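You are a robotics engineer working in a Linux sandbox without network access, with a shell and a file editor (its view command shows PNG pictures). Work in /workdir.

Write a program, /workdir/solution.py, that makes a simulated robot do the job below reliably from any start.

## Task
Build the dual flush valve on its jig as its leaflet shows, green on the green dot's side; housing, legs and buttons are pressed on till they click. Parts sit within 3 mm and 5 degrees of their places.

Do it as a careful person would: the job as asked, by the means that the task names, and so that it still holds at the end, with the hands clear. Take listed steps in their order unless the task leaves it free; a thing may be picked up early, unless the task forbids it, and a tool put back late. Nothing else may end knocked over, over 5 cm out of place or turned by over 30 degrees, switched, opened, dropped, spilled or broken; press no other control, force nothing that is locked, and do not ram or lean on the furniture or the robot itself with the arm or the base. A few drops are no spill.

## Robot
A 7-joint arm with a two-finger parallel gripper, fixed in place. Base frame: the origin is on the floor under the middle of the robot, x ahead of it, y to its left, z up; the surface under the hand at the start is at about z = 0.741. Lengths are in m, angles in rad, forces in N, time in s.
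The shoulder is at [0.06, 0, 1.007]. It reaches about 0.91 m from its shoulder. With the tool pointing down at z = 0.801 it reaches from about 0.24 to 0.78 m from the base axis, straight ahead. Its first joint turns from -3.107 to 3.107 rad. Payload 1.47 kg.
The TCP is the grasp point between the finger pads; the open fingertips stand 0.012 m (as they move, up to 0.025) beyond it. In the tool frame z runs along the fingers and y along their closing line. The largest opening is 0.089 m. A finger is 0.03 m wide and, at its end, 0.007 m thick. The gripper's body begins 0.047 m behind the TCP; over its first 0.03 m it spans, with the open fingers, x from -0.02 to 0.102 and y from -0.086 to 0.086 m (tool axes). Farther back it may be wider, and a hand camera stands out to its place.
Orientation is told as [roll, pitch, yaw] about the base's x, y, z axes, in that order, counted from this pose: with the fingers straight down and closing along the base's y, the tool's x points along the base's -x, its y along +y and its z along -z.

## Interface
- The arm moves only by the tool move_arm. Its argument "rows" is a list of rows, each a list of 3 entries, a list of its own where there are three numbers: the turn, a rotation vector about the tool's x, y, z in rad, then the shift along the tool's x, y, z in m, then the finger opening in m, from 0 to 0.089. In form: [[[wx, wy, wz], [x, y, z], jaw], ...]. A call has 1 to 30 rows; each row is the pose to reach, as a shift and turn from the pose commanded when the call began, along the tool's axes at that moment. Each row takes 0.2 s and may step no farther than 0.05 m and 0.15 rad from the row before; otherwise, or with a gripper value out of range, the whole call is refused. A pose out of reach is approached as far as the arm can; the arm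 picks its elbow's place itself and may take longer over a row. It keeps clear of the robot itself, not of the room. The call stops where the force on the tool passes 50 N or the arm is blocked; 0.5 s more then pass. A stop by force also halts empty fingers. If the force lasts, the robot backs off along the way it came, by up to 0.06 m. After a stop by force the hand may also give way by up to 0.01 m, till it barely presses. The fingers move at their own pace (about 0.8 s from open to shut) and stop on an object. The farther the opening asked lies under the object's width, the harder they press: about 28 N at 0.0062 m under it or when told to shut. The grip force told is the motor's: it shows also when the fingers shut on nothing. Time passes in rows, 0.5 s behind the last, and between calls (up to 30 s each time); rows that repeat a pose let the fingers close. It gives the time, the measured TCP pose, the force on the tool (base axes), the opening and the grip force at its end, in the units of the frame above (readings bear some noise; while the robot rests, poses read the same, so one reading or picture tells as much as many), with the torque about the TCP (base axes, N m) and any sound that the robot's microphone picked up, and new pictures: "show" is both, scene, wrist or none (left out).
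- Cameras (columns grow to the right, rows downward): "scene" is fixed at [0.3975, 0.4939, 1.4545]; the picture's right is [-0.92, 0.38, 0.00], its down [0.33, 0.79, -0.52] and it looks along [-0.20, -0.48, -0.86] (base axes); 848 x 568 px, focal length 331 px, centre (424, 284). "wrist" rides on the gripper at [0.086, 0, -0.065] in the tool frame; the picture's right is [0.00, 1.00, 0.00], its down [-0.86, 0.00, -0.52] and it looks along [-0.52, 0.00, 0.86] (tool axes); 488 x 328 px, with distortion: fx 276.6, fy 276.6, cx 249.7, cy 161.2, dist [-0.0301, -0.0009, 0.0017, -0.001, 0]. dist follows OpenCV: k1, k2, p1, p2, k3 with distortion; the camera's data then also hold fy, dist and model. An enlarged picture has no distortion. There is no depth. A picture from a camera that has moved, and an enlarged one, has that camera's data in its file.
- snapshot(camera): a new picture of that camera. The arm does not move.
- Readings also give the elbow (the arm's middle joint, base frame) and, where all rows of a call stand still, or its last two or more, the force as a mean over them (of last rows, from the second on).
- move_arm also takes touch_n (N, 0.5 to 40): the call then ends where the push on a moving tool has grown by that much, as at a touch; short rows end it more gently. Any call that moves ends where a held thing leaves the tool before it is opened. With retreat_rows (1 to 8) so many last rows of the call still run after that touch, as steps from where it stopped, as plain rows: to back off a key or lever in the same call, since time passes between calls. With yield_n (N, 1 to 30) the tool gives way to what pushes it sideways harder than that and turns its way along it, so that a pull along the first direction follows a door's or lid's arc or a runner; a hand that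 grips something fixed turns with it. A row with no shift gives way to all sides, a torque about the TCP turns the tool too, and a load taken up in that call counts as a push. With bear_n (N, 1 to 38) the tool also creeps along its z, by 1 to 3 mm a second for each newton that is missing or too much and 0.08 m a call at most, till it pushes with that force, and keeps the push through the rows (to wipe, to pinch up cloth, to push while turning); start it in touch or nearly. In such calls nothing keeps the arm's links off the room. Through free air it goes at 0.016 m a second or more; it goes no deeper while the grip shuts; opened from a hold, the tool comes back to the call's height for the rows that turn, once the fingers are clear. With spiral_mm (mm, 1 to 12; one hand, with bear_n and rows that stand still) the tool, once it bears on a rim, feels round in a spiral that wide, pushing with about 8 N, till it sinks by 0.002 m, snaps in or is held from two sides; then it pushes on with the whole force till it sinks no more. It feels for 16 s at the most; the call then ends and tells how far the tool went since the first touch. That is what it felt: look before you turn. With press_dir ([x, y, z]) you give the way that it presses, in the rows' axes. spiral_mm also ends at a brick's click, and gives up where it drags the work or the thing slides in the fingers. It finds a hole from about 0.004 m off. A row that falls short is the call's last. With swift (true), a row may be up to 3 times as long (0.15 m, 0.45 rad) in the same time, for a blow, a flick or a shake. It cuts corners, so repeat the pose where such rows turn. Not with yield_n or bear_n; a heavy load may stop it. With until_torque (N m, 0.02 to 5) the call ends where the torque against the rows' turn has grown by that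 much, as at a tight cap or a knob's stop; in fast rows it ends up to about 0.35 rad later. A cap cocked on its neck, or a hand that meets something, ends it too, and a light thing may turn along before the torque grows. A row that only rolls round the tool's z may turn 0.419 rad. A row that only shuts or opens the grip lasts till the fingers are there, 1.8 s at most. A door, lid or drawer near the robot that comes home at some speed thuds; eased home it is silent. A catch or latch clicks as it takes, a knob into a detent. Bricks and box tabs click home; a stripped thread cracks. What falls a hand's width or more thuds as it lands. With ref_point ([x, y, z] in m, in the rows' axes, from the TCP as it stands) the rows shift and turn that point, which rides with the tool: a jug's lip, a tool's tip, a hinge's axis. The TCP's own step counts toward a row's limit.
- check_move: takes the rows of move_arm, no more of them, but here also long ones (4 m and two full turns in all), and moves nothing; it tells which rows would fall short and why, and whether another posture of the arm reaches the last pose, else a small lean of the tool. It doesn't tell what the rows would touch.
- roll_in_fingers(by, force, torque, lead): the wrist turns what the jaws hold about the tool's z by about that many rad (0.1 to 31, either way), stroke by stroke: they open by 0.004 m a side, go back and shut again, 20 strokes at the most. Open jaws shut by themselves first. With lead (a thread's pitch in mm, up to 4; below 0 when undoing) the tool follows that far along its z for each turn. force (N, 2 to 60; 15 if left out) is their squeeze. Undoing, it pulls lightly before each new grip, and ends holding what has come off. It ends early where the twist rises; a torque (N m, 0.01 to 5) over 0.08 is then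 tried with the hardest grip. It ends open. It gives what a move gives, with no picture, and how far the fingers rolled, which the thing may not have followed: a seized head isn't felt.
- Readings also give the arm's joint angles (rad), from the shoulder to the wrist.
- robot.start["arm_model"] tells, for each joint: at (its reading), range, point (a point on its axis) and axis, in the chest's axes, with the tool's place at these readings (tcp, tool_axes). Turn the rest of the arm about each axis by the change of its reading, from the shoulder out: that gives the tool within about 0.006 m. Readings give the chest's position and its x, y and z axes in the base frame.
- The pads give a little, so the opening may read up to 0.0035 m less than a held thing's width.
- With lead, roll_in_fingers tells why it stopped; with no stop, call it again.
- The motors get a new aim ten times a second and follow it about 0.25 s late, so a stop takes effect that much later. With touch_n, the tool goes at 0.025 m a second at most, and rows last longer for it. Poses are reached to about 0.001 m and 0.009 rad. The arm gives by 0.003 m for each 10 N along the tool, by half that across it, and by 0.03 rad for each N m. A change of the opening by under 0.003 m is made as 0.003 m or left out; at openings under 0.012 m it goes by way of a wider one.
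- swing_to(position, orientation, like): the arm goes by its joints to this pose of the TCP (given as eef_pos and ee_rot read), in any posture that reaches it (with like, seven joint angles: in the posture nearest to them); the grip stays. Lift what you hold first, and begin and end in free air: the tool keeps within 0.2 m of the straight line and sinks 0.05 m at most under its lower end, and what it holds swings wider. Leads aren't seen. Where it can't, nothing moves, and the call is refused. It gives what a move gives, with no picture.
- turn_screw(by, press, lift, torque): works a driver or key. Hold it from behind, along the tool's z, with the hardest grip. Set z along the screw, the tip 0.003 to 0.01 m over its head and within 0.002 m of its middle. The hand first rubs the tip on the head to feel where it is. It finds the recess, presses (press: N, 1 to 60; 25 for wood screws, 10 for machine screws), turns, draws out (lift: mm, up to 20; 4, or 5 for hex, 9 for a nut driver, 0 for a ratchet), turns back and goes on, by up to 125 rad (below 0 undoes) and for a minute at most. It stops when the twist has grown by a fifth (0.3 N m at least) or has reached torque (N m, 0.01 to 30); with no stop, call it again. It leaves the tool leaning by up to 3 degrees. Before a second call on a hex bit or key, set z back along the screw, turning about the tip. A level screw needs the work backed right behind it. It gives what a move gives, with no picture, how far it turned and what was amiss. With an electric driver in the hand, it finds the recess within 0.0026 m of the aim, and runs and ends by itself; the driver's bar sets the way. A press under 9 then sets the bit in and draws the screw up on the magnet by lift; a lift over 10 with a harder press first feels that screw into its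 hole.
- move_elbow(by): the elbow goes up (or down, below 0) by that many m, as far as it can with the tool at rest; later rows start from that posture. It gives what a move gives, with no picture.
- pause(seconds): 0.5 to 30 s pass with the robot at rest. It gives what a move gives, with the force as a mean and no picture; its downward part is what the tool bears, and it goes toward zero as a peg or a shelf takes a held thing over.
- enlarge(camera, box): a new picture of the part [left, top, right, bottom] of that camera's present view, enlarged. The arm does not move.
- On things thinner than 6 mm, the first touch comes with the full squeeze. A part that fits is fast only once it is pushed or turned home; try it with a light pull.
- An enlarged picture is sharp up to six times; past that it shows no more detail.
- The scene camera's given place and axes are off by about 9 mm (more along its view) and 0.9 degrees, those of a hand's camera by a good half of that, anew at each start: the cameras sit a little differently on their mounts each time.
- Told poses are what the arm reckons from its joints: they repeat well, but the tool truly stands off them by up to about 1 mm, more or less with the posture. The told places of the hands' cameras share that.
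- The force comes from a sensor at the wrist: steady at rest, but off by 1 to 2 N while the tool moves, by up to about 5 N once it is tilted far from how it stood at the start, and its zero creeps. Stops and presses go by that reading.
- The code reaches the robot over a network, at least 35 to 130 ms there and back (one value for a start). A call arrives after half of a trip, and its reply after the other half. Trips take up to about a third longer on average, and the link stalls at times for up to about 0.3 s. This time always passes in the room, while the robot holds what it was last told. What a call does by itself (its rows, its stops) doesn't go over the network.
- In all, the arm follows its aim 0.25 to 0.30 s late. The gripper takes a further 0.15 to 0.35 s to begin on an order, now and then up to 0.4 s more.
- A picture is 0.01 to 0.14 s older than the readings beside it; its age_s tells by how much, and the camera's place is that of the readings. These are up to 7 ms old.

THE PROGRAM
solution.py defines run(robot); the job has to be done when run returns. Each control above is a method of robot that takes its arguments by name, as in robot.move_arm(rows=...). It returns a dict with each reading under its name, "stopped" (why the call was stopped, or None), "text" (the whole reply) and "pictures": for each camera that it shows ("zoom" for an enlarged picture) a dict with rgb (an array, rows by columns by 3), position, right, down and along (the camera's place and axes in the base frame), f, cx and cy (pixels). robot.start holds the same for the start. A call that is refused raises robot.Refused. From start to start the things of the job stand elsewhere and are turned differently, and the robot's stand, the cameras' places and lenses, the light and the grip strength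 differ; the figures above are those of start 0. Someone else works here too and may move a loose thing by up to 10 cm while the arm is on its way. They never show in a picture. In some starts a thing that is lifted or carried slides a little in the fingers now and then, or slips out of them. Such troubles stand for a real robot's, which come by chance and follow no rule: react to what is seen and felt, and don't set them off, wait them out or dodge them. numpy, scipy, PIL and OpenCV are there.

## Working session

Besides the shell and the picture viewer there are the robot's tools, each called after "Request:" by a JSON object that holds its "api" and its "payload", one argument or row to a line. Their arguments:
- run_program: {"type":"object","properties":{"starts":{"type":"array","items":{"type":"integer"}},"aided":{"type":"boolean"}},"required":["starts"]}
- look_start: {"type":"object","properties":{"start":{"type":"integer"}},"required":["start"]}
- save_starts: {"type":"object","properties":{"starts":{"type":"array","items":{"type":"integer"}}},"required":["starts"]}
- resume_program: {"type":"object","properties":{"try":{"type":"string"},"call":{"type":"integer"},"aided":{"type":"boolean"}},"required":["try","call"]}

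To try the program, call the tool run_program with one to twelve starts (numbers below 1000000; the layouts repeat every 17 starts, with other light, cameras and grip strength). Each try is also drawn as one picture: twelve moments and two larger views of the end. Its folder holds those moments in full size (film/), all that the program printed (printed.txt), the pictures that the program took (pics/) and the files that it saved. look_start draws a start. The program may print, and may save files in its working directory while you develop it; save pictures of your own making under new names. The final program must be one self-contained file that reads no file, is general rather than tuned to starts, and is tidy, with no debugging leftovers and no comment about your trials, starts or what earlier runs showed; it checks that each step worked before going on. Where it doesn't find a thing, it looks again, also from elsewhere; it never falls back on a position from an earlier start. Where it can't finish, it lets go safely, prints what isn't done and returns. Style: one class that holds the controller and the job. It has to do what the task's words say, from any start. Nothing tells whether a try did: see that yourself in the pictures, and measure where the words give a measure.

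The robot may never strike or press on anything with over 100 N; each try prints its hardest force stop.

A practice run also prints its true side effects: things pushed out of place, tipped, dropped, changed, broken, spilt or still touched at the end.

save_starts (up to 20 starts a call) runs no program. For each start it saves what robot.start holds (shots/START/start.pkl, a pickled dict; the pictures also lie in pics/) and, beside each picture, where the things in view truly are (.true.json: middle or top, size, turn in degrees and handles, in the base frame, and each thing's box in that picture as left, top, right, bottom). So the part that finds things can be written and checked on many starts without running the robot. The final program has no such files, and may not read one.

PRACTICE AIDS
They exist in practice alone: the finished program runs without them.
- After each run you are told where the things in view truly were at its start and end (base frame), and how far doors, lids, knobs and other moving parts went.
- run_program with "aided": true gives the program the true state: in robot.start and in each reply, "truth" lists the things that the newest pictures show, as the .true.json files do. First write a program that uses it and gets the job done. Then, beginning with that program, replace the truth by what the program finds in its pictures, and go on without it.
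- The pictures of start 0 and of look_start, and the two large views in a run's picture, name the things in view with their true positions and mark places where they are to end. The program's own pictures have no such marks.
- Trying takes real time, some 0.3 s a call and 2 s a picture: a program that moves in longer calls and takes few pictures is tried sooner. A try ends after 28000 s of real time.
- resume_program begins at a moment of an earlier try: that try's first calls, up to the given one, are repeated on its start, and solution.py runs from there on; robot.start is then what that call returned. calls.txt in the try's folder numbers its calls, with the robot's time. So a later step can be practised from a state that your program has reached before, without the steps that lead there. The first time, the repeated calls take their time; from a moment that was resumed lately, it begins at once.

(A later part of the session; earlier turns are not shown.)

```bash
cd /workdir; cat src/1_head.py src/2_shapes.py
```

```text
"""Builds the dual flush valve on its jig, in the order of its leaflet.

Things are found and measured by fitting edge models to the hand camera's pictures.
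Lengths are in mm, angles in rad, and poses are 4 x 4 matrices.
"""
from itertools import product
from types import SimpleNamespace as Record

import cv2
import numpy as np
from numpy.linalg import inv, norm
from scipy import fft, ndimage
from scipy.spatial.transform import Rotation


# ---------------------------------------------------------------- geometry

def rigid(shift=(0, 0, 0), turn=(0, 0, 0)):
    pose = np.eye(4)
    pose[:3, :3] = Rotation.from_rotvec(turn).as_matrix()
    pose[:3, 3] = shift
    return pose


def upright(place, yaw=0.0):
    return rigid(place, (0, 0, yaw))


def carry(pose, points):
    return np.asarray(points, float) @ pose[:3, :3].T + pose[:3, 3]


def twist(pose):
    """The shift and the rotation vector of a pose, as six numbers."""
    return np.r_[pose[:3, 3], Rotation.from_matrix(pose[:3, :3]).as_rotvec()]


def raised(pose, by):
    return rigid((0, 0, by)) @ pose


def yaw_of(pose):
    """The heading of a pose, told by its y axis."""
    return np.arctan2(-pose[0, 1], pose[1, 1])


def tool_pose(place, yaw, pitch=0.0):
    """Fingers down; a positive pitch swings them towards the camera's side."""
    return upright(place, yaw) @ rigid(turn=(0, pitch + np.pi, 0))


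def lean_and_yaw(tool):
    """A tool's orientation as a lean about a level axis that follows a turn about the vertical."""
    axis = np.cross((0, 0, -1), tool[:3, 2])
    lean = unit(axis) * np.arctan2(norm(axis), -tool[2, 2])
    return lean, yaw_of(rigid(turn=-lean) @ tool)


def wrap(angle):
    return (angle + np.pi) % (2 * np.pi) - np.pi


def unit(vectors):
    return vectors / np.maximum(norm(vectors, axis=-1, keepdims=True), 1e-9)


def circle(x, y, z, radius, count):
    angles = np.linspace(0, 2 * np.pi, count, endpoint=False)
    return np.c_[x + radius * np.cos(angles), y + radius * np.sin(angles), np.full(count, z)]


def rectangle(half_x, half_y, z):
    corners = [(-half_x, -half_y, z), (half_x, -half_y, z), (half_x, half_y, z), (-half_x, half_y, z)]
    return list(zip(corners, corners[1:] + corners[:1]))


# ---------------------------------------------------------------- shapes

def shape(rings=(), lines=(), posts=(), boxes=(), spots=None, mirror=False):
    """A thing in its own frame, with z up from its foot.

    rings (x, y, z, radius) and lines (from, to) are its edges; posts (x, y, radius, low, high) and
    boxes (low corner, high corner) its body; spots are points by their colour. The flanks of a
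    mirror-bright thing show its surroundings and give no edges.
    """
    return Record(rings=rings, lines=lines, posts=posts, boxes=boxes, spots=spots or {}, mirror=mirror)


def rod_shape(radius, colour):
    return shape(rings=[(0, 0, 71.8, radius), (0, 0, 1.2, radius)], posts=[(0, 0, radius, 1.2, 71.8)],
                 spots={colour: [(0, 0, z) for z in (30, 40, 50, 60, 70)]})


def button_shape(radius, colour):
    return shape(rings=[(0, 0, 24, radius - 1.5), (0, 0, 24.2, 0.45 * radius), (0, 0, 22.4, radius)],
                 posts=[(0, 0, radius, 0, 22.4)], mirror=True,
                 spots={colour: circle(0, 0, 24, 0.15 * radius, 5)})


SHAPES = {
    "jig": shape(
        rings=[(-58, -50, 30.4, 7), (58, -50, 30.4, 7), (0, 0, 39.2, 54.15), (0, 0, 44, 20.7), (0, 0, 44, 23.75),
               (-43, 0, 57.2, 4.85), (43, 0, 57.2, 4.85), (-43, 0, 58, 9), (43, 0, 58, 9), (0, 0, 78, 5)],
        lines=rectangle(74.8, 64.8, 29.4),
        posts=[(0, 0, 54, 30, 39), (-43, 0, 9, 40, 57), (43, 0, 9, 40, 57), (0, 0, 5, 40, 78)],
        boxes=[((-75, -65, 0), (75, 65, 29.5))],
        spots={"green": circle(-58, -50, 30, 3, 5), "blue": circle(58, -50, 30, 3, 5),
               "white": circle(0, 0, 40, 31, 12)}),
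    "block": shape(
        lines=rectangle(90, 20, 23), boxes=[((-90, -20, 0), (90, 20, 23))],
        spots={"wood": [(x, y, 23) for x in (-80, -46, 0, 46, 80) for y in (-13, 13)]}),
    "leaflet": shape(
        lines=[((-210, 37, 265), (-210, -96, 2)), ((-210, -96, 2), (210, -96, 2)), ((210, -96, 2), (210, 37, 265))],
        boxes=[((-211, z / 2 - 96, z), (211, z / 2 - 78, z + 14)) for z in range(0, 266, 14)]
        + [((-211, -90, 0), (211, 97, 4)), ((-140, -20, 0), (140, 75, 150))]),
    "bench": shape(boxes=[((77, 216, 159), (243, 229, 173)), ((144, 210, 150), (176, 245, 182)),
                          ((122, 238, 125), (198, 300, 215)), ((87, 255, 205), (233, 400, 252)),
                          ((-600, 288, 0), (700, 400, 125)), ((315, 288, 125), (700, 400, 330)),
                          ((452, -100, 0), (630, 25, 85)), ((580, 100, 0), (700, 288, 270))]),
    "seal ring": shape(
        rings=[(0, 0, 7.3, 20), (0, 0, 8, 8.9), (0, 0, 0.7, 20)], posts=[(0, 0, 20, 0.7, 7.3)],
        spots={"red": circle(0, 0, 8, 14.5, 8)}),
    "plunger": shape(
        rings=[(0, 0, 83.6, 11), (0, 0, 85, 5.55), (0, 0, 4.5, 20), (0, 0, 0.5, 20)],
        posts=[(0, 0, 20, 0.5, 4.5), (0, 0, 11, 5, 83.6)],
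        spots={"white": np.r_[circle(0, 0, 85, 8, 6), circle(0, 0, 4, 16, 6)]}),
    "float": shape(
        rings=[(0, 0, 29.1, 21), (0, 0, 28.5, 11.6), (0, 0, 1, 21)], posts=[(0, 0, 21, 1, 28.5)],
        spots={"yellow": circle(0, 0, 30, 16.5, 8)}),
    "ring weight": shape(
        rings=[(0, 0, 12, 16.4), (0, 0, 12, 12.9)], posts=[(0, 0, 17, 0, 11.4)], mirror=True,
        spots={"grey": circle(0, 0, 12, 14.6, 8)}),
    "housing": shape(
        rings=[(0, 0, 64.1, 28), (0, 0, 64.4, 11.7), (0, 0, 0.5, 28)], posts=[(0, 0, 28, 0.5, 64.1)],
        spots={"grey": circle(0, 0, 65, 20, 8)}),
    "leg": shape(
        rings=[(0, 0, 120, 2.5), (0, 0, 118, 4.5), (0, 0, 101.4, 7), (0, 0, 20, 7), (0, 0, 19.6, 9), (0, 0, 15.4, 9),
               (0, 0, 2, 4.5)],
        posts=[(0, 0, 4.5, 2, 15), (0, 0, 9, 15.4, 19.6), (0, 0, 7, 20, 101.4), (0, 0, 4.5, 102, 118)],
        spots={"white": [(0, 0, z) for z in (50, 70, 90, 110, 119)]}),
    "bridge": shape(
        rings=[(-43, 0, 16, 5.05), (43, 0, 16, 5.05), (-18, 0, 16, 4.5), (18, 0, 16, 3.5),
               (-30, -11, 16.2, 4), (30, -11, 16.2, 4)],
        lines=rectangle(56, 18, 16), boxes=[((-56, -18, 0), (56, 18, 16))],
        spots={"green": circle(-30, -11, 16, 1, 5), "blue": circle(30, -11, 16, 1, 5)}),
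    "green rod": rod_shape(4, "green"),
    "blue rod": rod_shape(3, "blue"),
    "bezel": shape(
        rings=[(-18, 0, 13, 14.5), (18, 0, 13, 11), (-18, 0, 3, 4.6), (18, 0, 3, 3.6)],
        lines=rectangle(37, 19, 13), boxes=[((-37, -19, 0), (37, 19, 3))], mirror=True,
        spots={"grey": [(x, y, 13) for x in (-32, 2, 32) for y in (-14, 14)]}),
    "green button": button_shape(13.5, "green"),
    "blue button": button_shape(10, "blue"),
}

# Bounds of log(red / green) and log(blue / green) in a white-balanced picture.
COLOURS = {
    "red": ((0.55, 9), (-9, 0.3)), "yellow": ((0, 0.45), (-9, -0.6)), "wood": ((0.08, 0.6), (-1, -0.15)),
    "green": ((-9, -0.3), (-9, -0.3)), "blue": ((-9, -0.12), (0.25, 9)),
    "white": ((-0.13, 0.13), (-0.16, 0.16)), "grey": ((-0.19, 0.2), (-0.2, 0.3)),
}


def fingertip(opening):
    """How far the fingertips stand beyond the TCP; they swing on links."""
    return np.sqrt(54.7 ** 2 - (opening / 2 - 9.5) ** 2) - 29.7


def finger_edges(opening):
    """The fingertips' edges as the hand camera sees them, in the tool frame."""
    half, tip = opening / 2, fingertip(opening)
    lines = np.array([((16, half + 2, tip - 2.75), (16, half + 7, tip - 2.75)),
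                      ((16, half + 7.05, tip - 3), (16, half + 7.05, tip - 19)),
                      ((12, half, tip - 1.7), (-12, half, tip - 1.7)),
                      ((-15, half, tip - 5), (-15, half, tip - 22))])
    return shape(lines=[*lines, *(lines * (1, -1, 1))])


def hand_shape(opening):
    """The fingers, their links and the gripper's body, in the tool frame."""
    half, tip = opening / 2, fingertip(opening)
    side = [((-16, half, tip - 42), (16, half + 7.5, tip)),
            ((-13, half + 5, tip - 50), (13, half + 15, tip - 20)),
            ((-18, half + 3, -70), (18, half + 25, tip - 42)),
            ((-10, half, -110), (10, max(half + 44, 56), tip - 58))]
    other_side = [((low[0], -high[1], low[2]), (high[0], -low[1], high[2])) for low, high in side]
    body = [((-24, -52, -80), (24, 52, -47)), ((-35, -53, -140), (35, 53, -80)), ((-58, -18, -126), (-30, 18, -86))]
    return shape(boxes=side + other_side + body, posts=[(0, 0, 46, -295, -140)])


CAMERA_SHAPE = shape(boxes=[((68, -16, -103), (110, 16, -58)), ((58, -7, -125), (85, 7, -95)),
                            ((35, -7, -145), (62, 7, -108))])


def surface(form):
    """Points all over a shape's body."""
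    points = []
    for x, y, radius, low, high in form.posts:
        points += [circle(x, y, z, radius, int(radius) + 8) for z in np.linspace(low, high + 1, int(high - low) // 8 + 2)]
    for low, high in np.array(form.boxes, float):
        counts = ((high - low) / (5 if norm(high - low) < 210 else 16)).astype(int) + 2
        grid = np.stack(np.meshgrid(*map(np.linspace, low, high, counts)), -1).reshape(-1, 3)
        points.append(grid[((grid == low) | (grid == high)).any(1)])
    return np.vstack(points + [np.linspace(start, end, 12) for start, end in form.lines])


def distance(form, points):
    """The least distance of any of the points from a shape's body."""
    gaps = [norm(points - np.clip(points, low, high), axis=1) for low, high in form.boxes]
    gaps += [np.hypot(np.maximum(norm(points[:, :2] - (x, y), axis=1) - radius, 0),
                      points[:, 2] - np.clip(points[:, 2], low, high)) for x, y, radius, low, high in form.posts]
    return np.min(gaps, initial=50)


def part(form, width, hold, seat, entry, guides, x=0, clicks=False, slot=None, drop=0):
    """How a part is handled.

    It is gripped across its width with the fingertips at the height hold. On the jig its foot goes to
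    (x, 0, seat); it first meets its guides with its foot at the height entry, and where the fingers
    cannot follow, it is let go by drop above its seat. slot is its place in the drilled block.
    """
    return Record(form=SHAPES[form], width=width, hold=hold, seat=rigid((x, 0, seat)), stroke=entry - seat,
                  guides=guides, clicks=clicks, drop=drop, slot=slot and rigid(slot), round=not SHAPES[form].lines)


PARTS = {
    "seal ring": part("seal ring", 40, 1.5, 40, 80, ["jig"], drop=2.5),
    "plunger": part("plunger", 22, 55, 48, 80, ["jig"]),
    "float": part("float", 42, 15, 53, 133, ["plunger"]),
    "ring weight": part("ring weight", 34, 2, 83, 133, ["plunger"]),
    "housing": part("housing", 56, 38, 40, 133, ["plunger"], clicks=True),
    "first leg": part("leg", 14, 78, 43, 58, ["jig"], x=-43, clicks=True, slot=(-69, 0, 8)),
    "second leg": part("leg", 14, 78, 43, 58, ["jig"], x=43, clicks=True, slot=(-23, 0, 8)),
    "bridge": part("bridge", 36, 2, 145, 163, ["first leg", "second leg"]),
    "green rod": part("green rod", 8, 57.5, 105, 161, ["bridge"], x=-18, slot=(23, 0, 5)),
    "blue rod": part("blue rod", 6, 57.5, 105, 161, ["bridge"], x=18, slot=(69, 0, 5)),
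    "bezel": part("bezel", 38, 2, 161, 178, ["bridge"]),
    "green button": part("green button", 27, 11, 164, 178, ["bezel"], x=-18, clicks=True),
    "blue button": part("blue button", 20, 11, 164, 178, ["bezel"], x=18, clicks=True),
}
SHAPES.update({name: spec.form for name, spec in PARTS.items()})
SURFACES = {name: surface(form) for name, form in SHAPES.items()}
```

```bash
cd /workdir; cat src/3_vision.py
```

```text
# ---------------------------------------------------------------- vision

def make_view(picture):
    """A distortion-free picture with the camera's told pose; `pose` takes the calibrated one."""
    told = rigid(1000 * np.asarray(picture["position"]))
    told[:3, :3] = Rotation.from_matrix(np.c_[picture["right"], picture["down"], picture["along"]]).as_matrix()
    rgb = cv2.GaussianBlur(picture["rgb"].astype(np.float32), (0, 0), 0.7)
    image = 20 * np.sqrt(rgb + 10)
    grain = np.percentile(norm(np.diff(image, axis=1), axis=2), 40)
    return Record(rgb=rgb, image=image, grain=max(grain, 0.6), told=told, pose=told, f=picture["f"],
                  centre=np.array([picture["cx"], picture["cy"]]) - 0.5, blockers=[])


def stitch(pictures):
    """Joins enlarged pictures that were taken from one place."""
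    f = pictures[0]["f"]
    lows = np.array([(-p["cx"] / p["f"], -p["cy"] / p["f"]) for p in pictures]) * f
    sizes = np.array([np.array(p["rgb"].shape[1::-1]) / p["f"] for p in pictures]) * f
    size = tuple(((lows + sizes).max(0) - lows.min(0)).astype(int))
    total = 1e-6
    for picture, low in zip(pictures, lows):
        scale, rgb = f / picture["f"], picture["rgb"]
        weight = np.outer(np.bartlett(rgb.shape[0]), np.bartlett(rgb.shape[1]))[..., None]
        placing = np.c_[scale * np.eye(2), low - lows.min(0) + (scale - 1) / 2]
        total = total + cv2.warpAffine(np.dstack([rgb * weight, weight]), placing, size)
    cx, cy = -lows.min(0)
    return {**pictures[0], "rgb": total[..., :3] / total[..., 3:], "cx": cx, "cy": cy}


def project(view, points):
    local = carry(inv(view.pose), points)
    return local[..., :2] / np.maximum(local[..., 2:], 1) * view.f + view.centre


def in_picture(view, points):
    pixels = project(view, points)
    return ((pixels > 3) & (pixels < np.array(view.rgb.shape[1::-1]) - 4)).all(-1)


def sample(image, pixels):
    return cv2.remap(image, pixels.astype(np.float32), None, cv2.INTER_CUBIC, borderMode=cv2.BORDER_REPLICATE)


def edge_points(form, eye=None, pitch=1.5):
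    """Points and tangents of a shape's edges; given an eye, also of its flanks' outline."""
    points, tangents, lines = [], [], list(form.lines)
    for x, y, z, radius in form.rings:
        ring = circle(x, y, z, radius, max(24, int(2 * np.pi * radius / pitch)))
        points.append(ring)
        tangents.append(np.cross((0, 0, 1), ring - (x, y, z)) / radius)
    for x, y, radius, low, high in form.posts if eye is not None and not form.mirror else ():
        away = np.hypot(eye[0] - x, eye[1] - y)
        if high - low > 10 and away > radius + 10:
            for sign in (-1, 1):
                angle = np.arctan2(eye[1] - y, eye[0] - x) + sign * np.arccos(radius / away)
                at = (x + radius * np.cos(angle), y + radius * np.sin(angle))
                lines.append(((*at, low), (*at, high)))
    for start, end in np.array(lines, float):
        count = max(3, int(norm(end - start) / pitch))
        points.append(np.linspace(start, end, count + 2)[1:-1])
        tangents.append(np.tile(unit(end - start), (count, 1)))
    return np.vstack(points), np.vstack(tangents)


def hidden(form, pose, points, eye, margin):
    """Which points lie behind or in a shape's body, grown by margin, as seen from the eye."""
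    points, eye = carry(inv(pose), points), carry(inv(pose), eye)
    rays = eye - points + 1e-9
    result = np.zeros(len(points), bool)
    for low, high in form.boxes:
        cuts = np.sort([(np.subtract(low, margin) - points) / rays, (np.add(high, margin) - points) / rays], axis=0)
        result |= np.maximum(cuts[0].max(1), 0) < np.minimum(cuts[1].min(1), 1)
    for x, y, radius, low, high in form.posts:
        offsets, flat = points[:, :2] - (x, y), (rays[:, :2] ** 2).sum(1)
        middle = -(offsets * rays[:, :2]).sum(1) / flat
        half = np.sqrt(np.maximum(middle ** 2 - ((offsets ** 2).sum(1) - (radius + margin) ** 2) / flat, 0))
        cuts = np.sort((np.array([[low - margin], [high + margin]]) - points[:, 2]) / rays[:, 2], axis=0)
        result |= np.maximum(np.maximum(cuts[0], middle - half), 0) < np.minimum(np.minimum(cuts[1], middle + half), 1)
    return result


def in_sight(view, points, others=()):
    seen = in_picture(view, points)
    for form, pose in [*view.blockers, *others]:
        seen &= ~hidden(form, pose, points, view.pose[:3, 3], 1.0)
    return seen


def edge_profiles(view, form, pose, reach, others=()):
    """The picture's contrast across each visible edge point, out to reach on either side."""
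    eye = view.pose[:3, 3]
    points, tangents = edge_points(form, carry(inv(pose), eye))
    points, tangents = carry(pose, points), tangents @ pose[:3, :3].T
    facing = ~hidden(form, pose, points, eye, -0.3)
    seen = facing & in_sight(view, points, others)
    if seen.sum() < 8:
        return None
    points, tangents = points[seen], tangents[seen]
    normals = unit(np.cross(tangents, points - eye))
    pixel = np.median((points - eye) @ view.pose[:3, 2]) / view.f
    count = int(2 * reach / pixel) + 6
    offsets = np.arange(-count, count + 1) * pixel / 2
    across = points[:, None] + offsets[:, None] * normals[:, None]
    strips = sum(sample(view.image, project(view, across + step * pixel * tangents[:, None])) for step in (-1, 0, 1))
    contrast = norm(strips[:, 2:] - strips[:, :-2], axis=2) / (3 * view.grain)
    return Record(points=points, normals=normals, offsets=offsets[1:-1], contrast=contrast, pixel=pixel,
                  share=seen.sum() / facing.sum())


def nearest_edges(profiles, window):
    """For each edge point: the offset of the likeliest edge in the picture, and the trust in it."""
    before, peak, after = profiles.contrast[:, :-2], profiles.contrast[:, 1:-1], profiles.contrast[:, 2:]
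    offsets = profiles.offsets[1:-1] + profiles.pixel / 4 * np.clip(
        (after - before) / np.maximum(2 * peak - before - after, 1e-6), -1, 1)
    window = max(window, 0.8 * profiles.pixel)
    trust = ((peak >= before) & (peak > after)) * peak ** 2 / (peak ** 2 + 12) * np.exp(-(offsets / window) ** 2 / 2)
    best = np.arange(len(trust)), trust.argmax(1)
    return offsets[best], trust[best]


def leverage(profiles, frame):
    """How far each edge point moves across its edge for each shift and turn of the frame."""
    points, normals = carry(inv(frame), profiles.points), profiles.normals @ frame[:3, :3]
    return np.c_[normals, np.cross(points, normals)]


def nudged(pose, frame, change):
    return frame @ rigid(change[:3], change[3:]) @ inv(frame) @ pose


def coarse_change(view, form, pose, frame, spans, others):
    """The change of pose within +-spans at which the edges meet the most contrast."""
    first = edge_profiles(view, form, pose, 0, others)
    if first is None:
        return np.zeros(6)
    levers = leverage(first, frame)
    profiles = edge_profiles(view, form, pose, (np.abs(levers) @ spans).max(), others)
    counts = np.minimum(np.abs(levers).max(0) * spans / max(0.35, 0.7 * first.pixel), 14).astype(int)
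    changes = np.array(list(product(*(np.arange(-n, n + 1) / max(n, 1) * s for n, s in zip(counts, spans)))))
    strength = ndimage.gaussian_filter1d(profiles.contrast / (profiles.contrast + 8), 0.4 / first.pixel, axis=1)
    scores = np.zeros(len(changes))
    for lever, row in zip(levers, strength):
        scores += row[np.rint(changes @ lever * 2 / first.pixel).astype(int) + len(row) // 2]
    return changes[np.argmax(scores * (1 - 0.03 * ((changes / (spans + 1e-9)) ** 2).sum(1)))]


def fit(views, form, pose, spans, spreads, frame=None, others=()):
    """Fits a shape to pictures.

    The search covers +-spans and is then refined, held to the first guess by the spreads; both are
    shifts and turns of the frame. Gives the pose, the share of the visible edges that the pictures
    bear out (support) and the share of the edges that is visible.
    """
    frame = pose if frame is None else frame
    total = coarse_change(views[0], form, pose, frame, np.array(spans, float), others)
    prior = np.diag(1 / np.maximum(spreads, 1e-5) ** 2)
    support = share = 0.0
    for window in (0.8, 0.6, 0.4, 0.3, 0.3):
        moved, moved_frame = nudged(pose, frame, total), nudged(frame, frame, total)
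        found = [p for p in (edge_profiles(view, form, moved, 2 * window, others) for view in views) if p]
        if not found:
            return Record(pose=pose, support=0.0, share=0.0)
        normal, right, trusts = prior.copy(), -prior @ total, []
        for profiles in found:
            offsets, trust = nearest_edges(profiles, window)
            levers = leverage(profiles, moved_frame)
            weighted = levers.T * trust / (0.2 + profiles.pixel) ** 2
            normal += weighted @ levers
            right += weighted @ offsets
            trusts.append(trust)
        total = total + np.linalg.solve(normal, right)
        support, share = np.concatenate(trusts).mean(), max(p.share for p in found)
    return Record(pose=nudged(pose, frame, total), support=support, share=share)


def spot_colours(view, points, others=()):
    points = points[in_sight(view, points, others)]
    return sample(view.rgb, project(view, points)[None])[0] + 4 if len(points) else None


def colours_agree(view, form, pose, white, others=()):
    """Whether a shape's spots have their colours; with no white given, its own white spots set the balance."""
    if white is None:
        white = np.median(sample(view.rgb, project(view, carry(pose, form.spots["white"]))[None])[0] + 4, axis=0)
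    for colour, points in form.spots.items():
        rgb = spot_colours(view, carry(pose, points), others)
        if rgb is not None:
            red, green, blue = np.log(np.maximum(rgb, 1) / white).T
            tints = np.median(red - green), np.median(blue - green)
            if not all(low <= tint <= high for tint, (low, high) in zip(tints, COLOURS[colour])):
                return False
    return True


def proposals(view, form, foot, yaws, count, cell=1.25):
    """Likely upright poses of a shape at a given height: its level edges are correlated with the picture."""
    rows, columns = view.rgb.shape[:2]
    corners = np.c_[(np.array(list(product((0, columns), (0, rows)))) - view.centre) / view.f, np.ones(4)]
    rays, eye = corners @ view.pose[:3, :3].T, view.pose[:3, 3]
    ground = upright((*eye[:2], foot), np.arctan2(view.pose[1, 0], view.pose[0, 0]))
    seen = np.clip(carry(inv(ground), eye + rays * (foot - eye[2]) / np.minimum(rays[:, 2:], -0.1)), -480, 480)
    axes = [low + cell * np.arange(fft.next_fast_len(int((high - low) / cell) + 2))
            for low, high in zip(seen.min(0)[:2], seen.max(0)[:2])]
    x, y = np.meshgrid(*axes)
    points, tangents = edge_points(form, pitch=cell)
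    points, tangents = points[points[:, 2] > 2], tangents[points[:, 2] > 2]
    levels, spectra = np.round(points[:, 2] / 4), {}
    for level in np.unique(levels):
        plane = carry(ground, np.dstack([x, y, np.full(x.shape, points[levels == level, 2].mean())]))
        flat = sample(view.image, project(view, plane))
        field = ((np.gradient(flat, axis=1) + 1j * np.gradient(flat, axis=0)) ** 2).sum(2)
        spectra[level] = fft.fft2(field / (np.abs(field) + (7 * view.grain) ** 2) * in_picture(view, plane))
    best, best_yaw = np.zeros(x.shape), np.zeros(x.shape)
    for yaw in yaws:
        cells = np.rint(carry(upright((0, 0, 0), yaw), points) / cell).astype(int)
        slants = -((tangents[:, 0] + 1j * tangents[:, 1]) * np.exp(1j * yaw)) ** 2 / len(points)
        spectrum = 0
        for level, picture in spectra.items():
            template, at = np.zeros(x.shape, np.complex64), levels == level
            np.add.at(template, (cells[at, 1] % x.shape[0], cells[at, 0] % x.shape[1]), slants[at])
            spectrum = spectrum + picture * np.conj(fft.fft2(template))
        score = fft.ifft2(spectrum).real
        best_yaw[score > best] = yaw
        best = np.maximum(best, score)
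    peaks = np.flatnonzero((best == ndimage.maximum_filter(best, 13)) & (best > 0.18))
    peaks = peaks[np.argsort(-best.flat[peaks])[:count]]
    return [ground @ upright((x.flat[i], y.flat[i], 0), best_yaw.flat[i]) for i in peaks]


def detect(view, form, table, white, height_span=0):
    """The fits of an upright thing that a picture bears out in outline and colour, best first."""
    length = max((abs(start[0]) for start, _ in form.lines), default=0)
    turn = 4 / length if length else 0
    yaws, halves = (np.arange(0, np.pi, turn), (0, np.pi)) if length else ([0], [0])
    spans = np.array([3, 3, height_span, 0, 0, turn])
    fits = [fit([view], form, pose @ upright((0, 0, 0), half), spans, 3 * spans)
            for pose in proposals(view, form, table, yaws, 8) for half in halves]
    fits = [f for f in fits if f.support > 0.45 and f.share > 0.6 and colours_agree(view, form, f.pose, white)]
    return sorted(fits, key=lambda f: -f.support)


def find_leaflet(views, jig):
    """The pose behind the jig at which the leaflet's outline parts bright paper from its surroundings."""
    points, tangents = edge_points(SHAPES["leaflet"], pitch=15)
    inward = np.cross(unit(np.cross(tangents[0], tangents[len(tangents) // 2])), tangents)
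    places = np.array(list(product(range(-330, 60, 4), range(165, 260, 3), [0])))
    best = Record(pose=None, support=0.0)
    for yaw in np.arange(-0.2, 0.21, 0.02):
        steps, counts = 0, 0
        for view in views:
            inner, outer = (carry(jig, carry(upright((0, 0, 0), yaw), points + side * inward) + places[:, None])
                            for side in (4, -4))
            bright, dim = (np.maximum(sample(view.rgb, project(view, at)).min(2), 1) for at in (inner, outer))
            seen = in_picture(view, outer)
            steps, counts = steps + (np.clip(2 * np.log(bright / dim), -1, 1) * seen).sum(1), counts + seen.sum(1)
        scores = steps / (counts + 20)
        if scores.max() > best.support:
            best = Record(pose=jig @ upright(places[scores.argmax()], yaw), support=scores.max())
    return best


def solve_mount(jig, jig_views, finger_views):
    """One step towards the camera's true place on the hand, and the jig's pose, from pictures of both."""
    normal = np.diag(1 / np.array([8, 8, 8, 0.015, 0.015, 0.015, 50, 50, 50, 0.001, 0.001, 1]) ** 2)
    right, supports = np.zeros(12), []
    for view, form, pose in [(v, SHAPES["jig"], jig) for v in jig_views] + [
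            (v, finger_edges(v.opening), v.tool) for v in finger_views]:
        seen = fit([view], form, pose, (6, 6, 6, 0, 0, 0), (20, 20, 20, 0.03, 0.03, 0.03))
        supports.append(seen.support)
        if seen.support > 0.5:
            profiles = edge_profiles(view, form, seen.pose, 1)
            offsets, trust = nearest_edges(profiles, 0.3)
            offsets += ((profiles.points - carry(pose @ inv(seen.pose), profiles.points)) * profiles.normals).sum(1)
            levers = np.c_[-leverage(profiles, view.pose), leverage(profiles, jig) * (pose is jig)]
            weighted = levers.T * trust / (0.2 + profiles.pixel) ** 2 * (0.2 if pose is jig else 1)
            normal += weighted @ levers
            right += weighted @ offsets
    step = np.linalg.solve(normal, right)
    return rigid(step[:3], step[3:6]), jig @ rigid(step[6:9], step[9:]), supports
```

```bash
cd /workdir; sed -n 1,330p src/4_job.py
```

```text
# ---------------------------------------------------------------- the job

ARM_SPAN = 638
WRIST_RANGE = 2.5
LOOK_DOWN = 0.544
HOPS = [(0, 0), (0, 0), (1.5, 0), (-1.5, 0), (0, 1.2), (0, -1.2), (3, 0), (-3, 0)]
SURVEY_SPOTS = [(-210, -60), (230, -90), (200, 110), (0, -130), (-330, 20), (380, 20), (0, 40), (-150, -190)]


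class Setback(Exception):
    """A step did not work out."""


class ValveBuilder:
    def __init__(self, robot):
        self.robot = robot
        start = robot.start
        self.read(start)
        self.jaw = self.opening
        self.shoulder = 1000 * (np.array(start["chest position"]) + start["arm_model"]["point"][0])
        self.lens = start["pictures"]["wrist"]
        self.camera = inv(self.tool) @ make_view(self.lens).told
        self.mount_error = np.eye(4)
        self.white = None
        self.places = {}
        self.mounted = []
        self.held = None
        self.clicked = False

    # ------------------------------------------------------------ moving

    def read(self, reply):
        self.tool = tool_pose(1000 * np.array(reply["eef_pos"]), 0)
        self.tool[:3, :3] = Rotation.from_euler("xyz", reply["ee_rot"]).as_matrix() @ self.tool[:3, :3]
        self.opening = 1000 * reply["grip_width"]
        self.force = np.array(reply["wrist_force"])
        self.last_joint = reply["joint angles"][6]

    def follow(self, poses, **options):
        """Runs through poses, one a row, counted from where the tool is. Tells whether it got through."""
        origin = self.tool
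        size = 30 if "touch_n" in options else 22
        for first in range(0, len(poses), size):
            batch = poses[first:first + size]
            steps = [twist(inv(origin) @ pose) for pose in batch]
            reply = self.robot.move_arm(
                rows=[[step[3:].tolist(), (step[:3] / 1000).tolist(), self.jaw / 1000] for step in steps], **options)
            self.read(reply)
            self.clicked |= any(sound in str(reply.get("heard")) for sound in ("snap", "click"))
            if reply["stopped"]:
                return False
            origin = batch[-1]
        return True

    def azimuth(self, pose):
        return np.arctan2(*(pose[:2, 3] - self.shoulder[:2])[::-1])

    def wrist_turn(self, tool):
        """About how far the last joint is turned from its middle."""
        turn = wrap(lean_and_yaw(tool)[1] - self.azimuth(tool) - np.pi)
        return wrap(turn + self.last_joint) - self.last_joint if tool is self.tool else turn

    def line(self, start, goal, step=35):
        """Poses along a straight line, turning the way that the last joint allows."""
        (lean, yaw), (end_lean, _) = lean_and_yaw(start), lean_and_yaw(goal)
        turn = self.wrist_turn(goal) - self.wrist_turn(start) + self.azimuth(goal) - self.azimuth(start)
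        shift = goal[:3, 3] - start[:3, 3]
        count = int(max(norm(shift) / step, (abs(turn) + norm(end_lean - lean)) / 0.13)) + 1
        return [rigid(start[:3, 3] + share * shift, lean + share * (end_lean - lean))
                @ tool_pose((0, 0, 0), yaw + share * turn) for share in np.arange(1, count + 1) / count]

    def move(self, goal, step=35, **options):
        return self.follow(self.line(self.tool, goal, step) + [goal], **options)

    def settle(self, goal, point=(0, 0, 0)):
        """Moves, and corrects the tool's place till a point that rides with it lies where the goal puts it."""
        self.move(goal, 8)
        for _ in range(2):
            error = carry(goal, point) - carry(self.tool, point)
            if norm(error[:2]) > 0.6:
                self.move(rigid(0.7 * error) @ self.tool)

    def set_jaw(self, opening):
        self.jaw = float(np.clip(opening, 0, 89))
        self.follow([self.tool] * 3)

    # ------------------------------------------------------------ planning

    def wrist(self, tool):
        flange = carry(tool, (0, 0, -247))
        outward = flange - self.shoulder
        return flange - 76 * unit(outward - tool[:3, 2] * (outward @ tool[:3, 2]))

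    def overreach(self, tool):
        return norm(self.wrist(tool) - self.shoulder) - ARM_SPAN

    def drawn_in(self, tool, by=0):
        """A pose moved towards the robot by that much, and further till the arm reaches it."""
        inward = unit((self.shoulder - tool[:3, 3]) * (1, 1, 0))
        while self.overreach(rigid(by * inward) @ tool) > 0 and by < 400:
            by += 5
        return rigid(by * inward) @ tool

    def things(self, *but):
        return [(SHAPES[name], pose) for name, pose in self.places.items() if name not in but]

    def obstacles(self, *but):
        return np.vstack([np.zeros((0, 3))] + [carry(pose, SURFACES[name])
                                               for name, pose in self.places.items() if name not in but])

    def clearance(self, tool, opening, points, held=None):
        """The least gap between the points and the hand, what it holds and the forearm."""
        local = carry(inv(tool), points)
        local = local[(np.abs(local[:, :2]) < 150).all(1) & (local[:, 2] < 160)]
        gaps = [distance(hand_shape(opening), local), distance(CAMERA_SHAPE, local)]
        if held:
            gaps.append(distance(SHAPES[held.name], carry(inv(held.pose), local)))
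        wrist = self.wrist(tool)
        span = self.shoulder - wrist
        forearm = 0.55 * span + (0, 0, np.sqrt(max(650 ** 2 - span @ span, 0)) / 4)
        hinge = 100 * unit(np.cross(span, tool[:3, 2]))
        for start, axis in ((wrist, forearm), (wrist - hinge / 2, hinge)):
            along = np.clip((points - start) @ axis / (axis @ axis), 0, 1)
            gaps.append(norm(points - start - along[:, None] * axis, axis=1).min(initial=200) - 52)
        return min(gaps)

    def route(self, goal):
        """The lowest way to the goal that keeps clear of everything known."""
        points, opening = self.obstacles(), max(self.jaw, self.opening)
        ends = [(pose[:3, 3], self.clearance(pose, opening, points, self.held)) for pose in (self.tool, goal)]
        best = Record(poses=None, spare=-np.inf)
        for rise, back, back_at_goal in sorted(product(range(0, 281, 20), (0, 110), (0, 110)), key=sum):
            height = max(self.tool[2, 3], goal[2, 3]) + rise
            corners = [self.tool, self.drawn_in(raised(self.tool, height - self.tool[2, 3]), back),
                       self.drawn_in(raised(goal, height - goal[2, 3]), back_at_goal), goal]
            legs = [(a, b) for a, b in zip(corners, corners[1:])]
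            spare = np.inf
            for pose in (pose for leg in legs for pose in self.line(*leg, step=15)):
                wanted = min(18, *(0.8 * gap + 0.1 * norm(pose[:2, 3] - place[:2]) for place, gap in ends))
                spare = min(spare, self.clearance(pose, opening, points, self.held) / max(wanted, 1))
                if spare <= best.spare or spare < 0.3:
                    break
            if spare > best.spare:
                best = Record(corners=corners, spare=spare)
            if spare >= 1:
                break
        LOG("   route", rise, back, back_at_goal, round(best.spare, 2), [round(g) for _, g in ends])  #D
        if best.spare < 0.3:
            raise Setback("there is no clear way for the hand")
        return best.corners

    def travel(self, goal):
        corners = self.route(goal)
        poses = [pose for a, b in zip(corners, corners[1:]) for pose in self.line(a, b, 25 if self.held else 35) + [b]]
        if not self.follow(poses):
            self.check_hold()
            raise Setback("the arm was stopped on its way")
        if norm(self.tool[:3, 3] - goal[:3, 3]) > 2:
            self.move(goal)

    def plan_grip(self, name):
        """The tool pose and the opening with which a part is best gripped.

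        Far or cramped parts call for a leaning hand. An oblong part may be gripped askew: it then turns
        into line as the fingers close.
        """
        spec, pose = PARTS[name], self.places[name]
        points, others = self.obstacles(name), self.things(name)
        rise = SURFACES[name][:, 2].max() - spec.hold + 14
        outline = carry(pose, edge_points(spec.form, pitch=8)[0])
        best = Record(cost=np.inf)
        for pitch, turn, play in product(sorted(np.arange(-5, 7) * 0.11, key=abs), np.arange(24) * np.pi / 12, (14, 6)):
            skew = 0 if spec.round else wrap(2 * turn) / 2
            corner = np.clip(25 * pitch, -8, 8) * spec.round
            height = spec.hold + (14 - abs(corner)) * abs(np.sin(pitch))
            tool = tool_pose(carry(pose, (0, 0, height)), yaw_of(pose) + turn, pitch)
            tool = tool @ rigid((corner, 0, -fingertip(spec.width)))
            opening = (spec.width + 32 * abs(np.sin(skew))) / np.cos(skew) + play
            wrist_turn = abs(self.wrist_turn(tool))
            cost = max(25 * pitch, -30 * pitch) + 12 * abs(skew) + abs(wrist_turn - np.pi / 2) + (14 - play) / 4
            if (cost > best.cost or abs(skew) > 0.8 or wrist_turn > WRIST_RANGE or opening > 89
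                    or max(self.overreach(raised(tool, up)) for up in (0, rise)) > 0):
                continue
            gap = min(self.clearance(raised(tool, up), opening, points) for up in np.linspace(0, rise, 4))
            turned = pose @ upright((0, 0, 0), skew)
            if abs(skew) > 0.1:
                gap = min(gap, distance(spec.form, carry(inv(turned), points)))
            eye = (tool @ self.camera)[:3, 3]
            cost += 1.5 * max(12 - gap, 0) + 15 * np.any([hidden(*thing, outline, eye, 0) for thing in others], 0).mean()
            if gap > 1 and cost < best.cost:
                best = Record(cost=cost, tool=tool, rise=rise, opening=opening, turned=turned)
                best.info = (pitch, self.wrist_turn(tool), gap, skew, play)  #D
        if best.cost == np.inf:
            raise Setback(f"the hand cannot get at the {name}")
        LOG("  grip plan", np.array([best.cost, *best.info]))  #D
        return best

    def plan_seat(self, name):
        """The held part's pose on the jig, turned so that the hand has the most room."""
        spec, jig, points = PARTS[name], self.places["jig"], self.obstacles()
        if not spec.round:
            return spec.seat
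        options = []
        for yaw in np.arange(8) * np.pi / 4:
            seat = spec.seat @ upright((0, 0, 0), yaw - yaw_of(inv(self.held.pose)))
            tool = jig @ seat @ inv(self.held.pose)
            if abs(self.wrist_turn(tool)) < WRIST_RANGE and self.overreach(raised(tool, spec.stroke + 30)) < 8:
                gap = min(self.clearance(raised(tool, up), spec.width + 8, points) for up in (6, spec.stroke + 30))
                cost = (3 * max(5 - gap, 0) + 4 * abs(np.sin(yaw)) + 0.1 * np.cos(yaw) * spec.seat[0, 3]
                        + 0.3 * abs(self.wrist_turn(tool) - self.wrist_turn(self.tool)))
                options.append(Record(cost=cost, seat=seat, info=(yaw, gap)))
        if not options:
            raise Setback(f"the arm cannot bring the {name} over its seat")
        best = min(options, key=lambda option: option.cost)
        LOG("  seat plan", np.array([best.cost, *best.info]))  #D
        return best.seat

    # ------------------------------------------------------------ looking

    def enlarged(self, box):
        return self.robot.enlarge(camera="wrist", box=[int(round(edge)) for edge in box])["pictures"]["zoom"]

    def view_of(self, picture):
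        view = make_view(picture)
        view.pose, view.tool, view.opening = view.told @ self.mount_error, self.tool, self.opening
        view.blockers = [(hand_shape(self.opening), self.tool)]
        return view

    def look(self, points=None, margin=12):
        """A picture enlarged round the points, or else the whole picture."""
        size = np.array(self.lens["rgb"].shape[1::-1])
        low, high = np.zeros(2), size
        if points is not None:
            pixels = project(Record(pose=self.tool @ self.camera @ self.mount_error, f=self.lens["f"],
                                    centre=(self.lens["cx"], self.lens["cy"])), points)
            low, high = np.clip(pixels.min(0) - margin, 0, size), np.clip(pixels.max(0) + margin, 0, size)
            extent = np.minimum(max(*(high - low), size[0] / 6), size)
            low = np.clip((low + high - extent) / 2, 0, size - extent)
            high = low + extent
        return self.view_of(self.enlarged([*low, *high]))

    def look_at(self, name, pose, margin=12):
        return self.look(carry(pose, SURFACES[name]), margin)

    def overview(self):
        """The whole picture at twice its resolution."""
        size = np.tile(self.lens["rgb"].shape[1::-1], 2)
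        return self.view_of(stitch([self.enlarged(size * (x, y, x + 0.512, y + 0.512))
                                    for x, y in product((0, 0.488), repeat=2)]))

    def find_jig(self):
        ahead = self.azimuth(self.tool)
        self.jaw = 89
        self.move(raised(self.tool, max(1090 - self.tool[2, 3], 0)))
        for radius, turn in product((520, 400), (0, -0.45, 0.45, -0.9, 0.9, -1.35, 1.35)):
            azimuth = np.clip(ahead + turn, -2, 2)
            place = (*(self.shoulder[:2] + radius * np.array([np.cos(azimuth), np.sin(azimuth)])), 1130)
            self.move(tool_pose(place, azimuth + np.pi, LOOK_DOWN))
            view = self.look()
            for found in detect(view, SHAPES["jig"], 740, None, 15):
                LOG("jig", radius, turn, found.support, found.share)  #D
                self.white = np.median(spot_colours(view, carry(found.pose, SHAPES["jig"].spots["white"])), axis=0)
                return found.pose, view
        raise Setback("the jig is nowhere to be seen")

    def calibrate(self):
        """Finds the jig, and learns from it and from the fingers how the camera really sits on the hand."""
        jig, first_view = self.find_jig()
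        jig_views, finger_views = [first_view], []
        for height, turn, opening in ((270, -1.25, 89), (170, -1, 60), (200, -0.5, 30), (170, 0, 89)):
            self.jaw = opening
            self.move(self.drawn_in(tool_pose(carry(jig, (0, 0, height)), yaw_of(jig) + turn * np.pi)))
            jig_views.append(self.look(carry(jig, circle(0, 0, 40, 75, 12))))
            if opening < 89:
                finger_views.append(self.look(carry(self.tool, edge_points(finger_edges(opening))[0]), 45))
                finger_views[-1].blockers = []
        view, form = finger_views[-1], finger_edges(finger_views[-1].opening)
        guesses = [fit([view], form, nudged(view.tool, view.pose, (0, 0, depth, 0, 0, 0)), (18, 18, 0, 0, 0, 0),
                       (20, 20, 20, 0, 0, 0), view.pose).pose for depth in range(-16, 17, 4)]
        fingers = max((fit([view], form, guess, (4, 4, 4, 0, 0, 0), (20, 20, 20, 0, 0, 0)) for guess in guesses),
                      key=lambda found: found.support)
        step = inv(view.told) @ view.tool @ inv(fingers.pose) @ view.told
        for _ in range(4):
            self.mount_error = self.mount_error @ step
            for view in jig_views + finger_views:
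                view.pose = view.told @ self.mount_error
            if _ == 0:
                jig = fit([first_view], SHAPES["jig"], jig, (18, 18, 18, 0, 0, 0), (30, 30, 30, 0, 0, 0.1)).pose
            step, jig, supports = solve_mount(jig, jig_views, finger_views)
        LOG("mount", twist(self.mount_error) * [1, 1, 1, 1e3, 1e3, 1e3], np.array(supports), twist(jig), TRUE("jig", jig))  #D
        if min(supports) < 0.5:
            raise Setback("the hand camera could not be calibrated")
        self.places.update(jig=jig, bench=jig)

    def on_bench(self, name, pose, view):
        """Whether a thing can stand there: on the free bench top, in sight and clear of all others."""
        x, y, _ = carry(inv(self.places["bench"]), pose[:3, 3])
        body = carry(pose, SURFACES[name] * (0.8, 0.8, 1))
        return (-470 < x < 500 and -270 < y < 300 and in_sight(view, body, self.things(name)).mean() > 0.5
                and all(distance(form, carry(inv(at), body)) > 0 for form, at in self.things(name)))

    def spot(self, name, views):
        """Enters a loose thing's place, if the pictures show it."""
        table = self.places["bench"][2, 3]
        found = [(f, view) for view in views for f in detect(view, SHAPES[name], table, self.white)
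                 if self.on_bench(name, f.pose, view)]
        pegs = [peg for peg, spec in PARTS.items() if name == "block" and spec.slot is not None and peg not in self.mounted]
        for f, view in found:
            for peg in pegs:
                seen = fit([view], SHAPES[peg], f.pose @ PARTS[peg].slot, (2, 2, 0, 0, 0, 0), (2, 2, 0, 0, 0, 0),
                           others=[(SHAPES[name], f.pose)])
                f.support += seen.support * colours_agree(view, SHAPES[peg], seen.pose, self.white)
        if found:
            best = max((f for f, _ in found), key=lambda f: f.support)
            self.places[name] = best.pose
            self.places.update({peg: best.pose @ PARTS[peg].slot for peg in pegs})
            LOG(" spot", name, round(best.support, 2), len(found), carry(inv(self.places["jig"]), best.pose[:3, 3]).round(), TRUE(name, best.pose))  #D

    def survey(self):
        """Finds all loose things anew, from further places as long as any is missing."""
        loose = [name for name in ("block", "housing", "bridge", "bezel", "float", "seal ring", "plunger",
                                   "green button", "blue button", "ring weight") if name not in self.mounted]
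        bench, views = self.places["bench"], []
        for count, spot in enumerate(SURVEY_SPOTS, 1):
            over = upright(carry(bench, (*spot, 390)))
            self.travel(self.drawn_in(tool_pose(over[:3, 3], self.azimuth(over) + np.pi, LOOK_DOWN), 40))
            if self.jaw < 89:
                self.set_jaw(89)
            views.append(self.overview())
```

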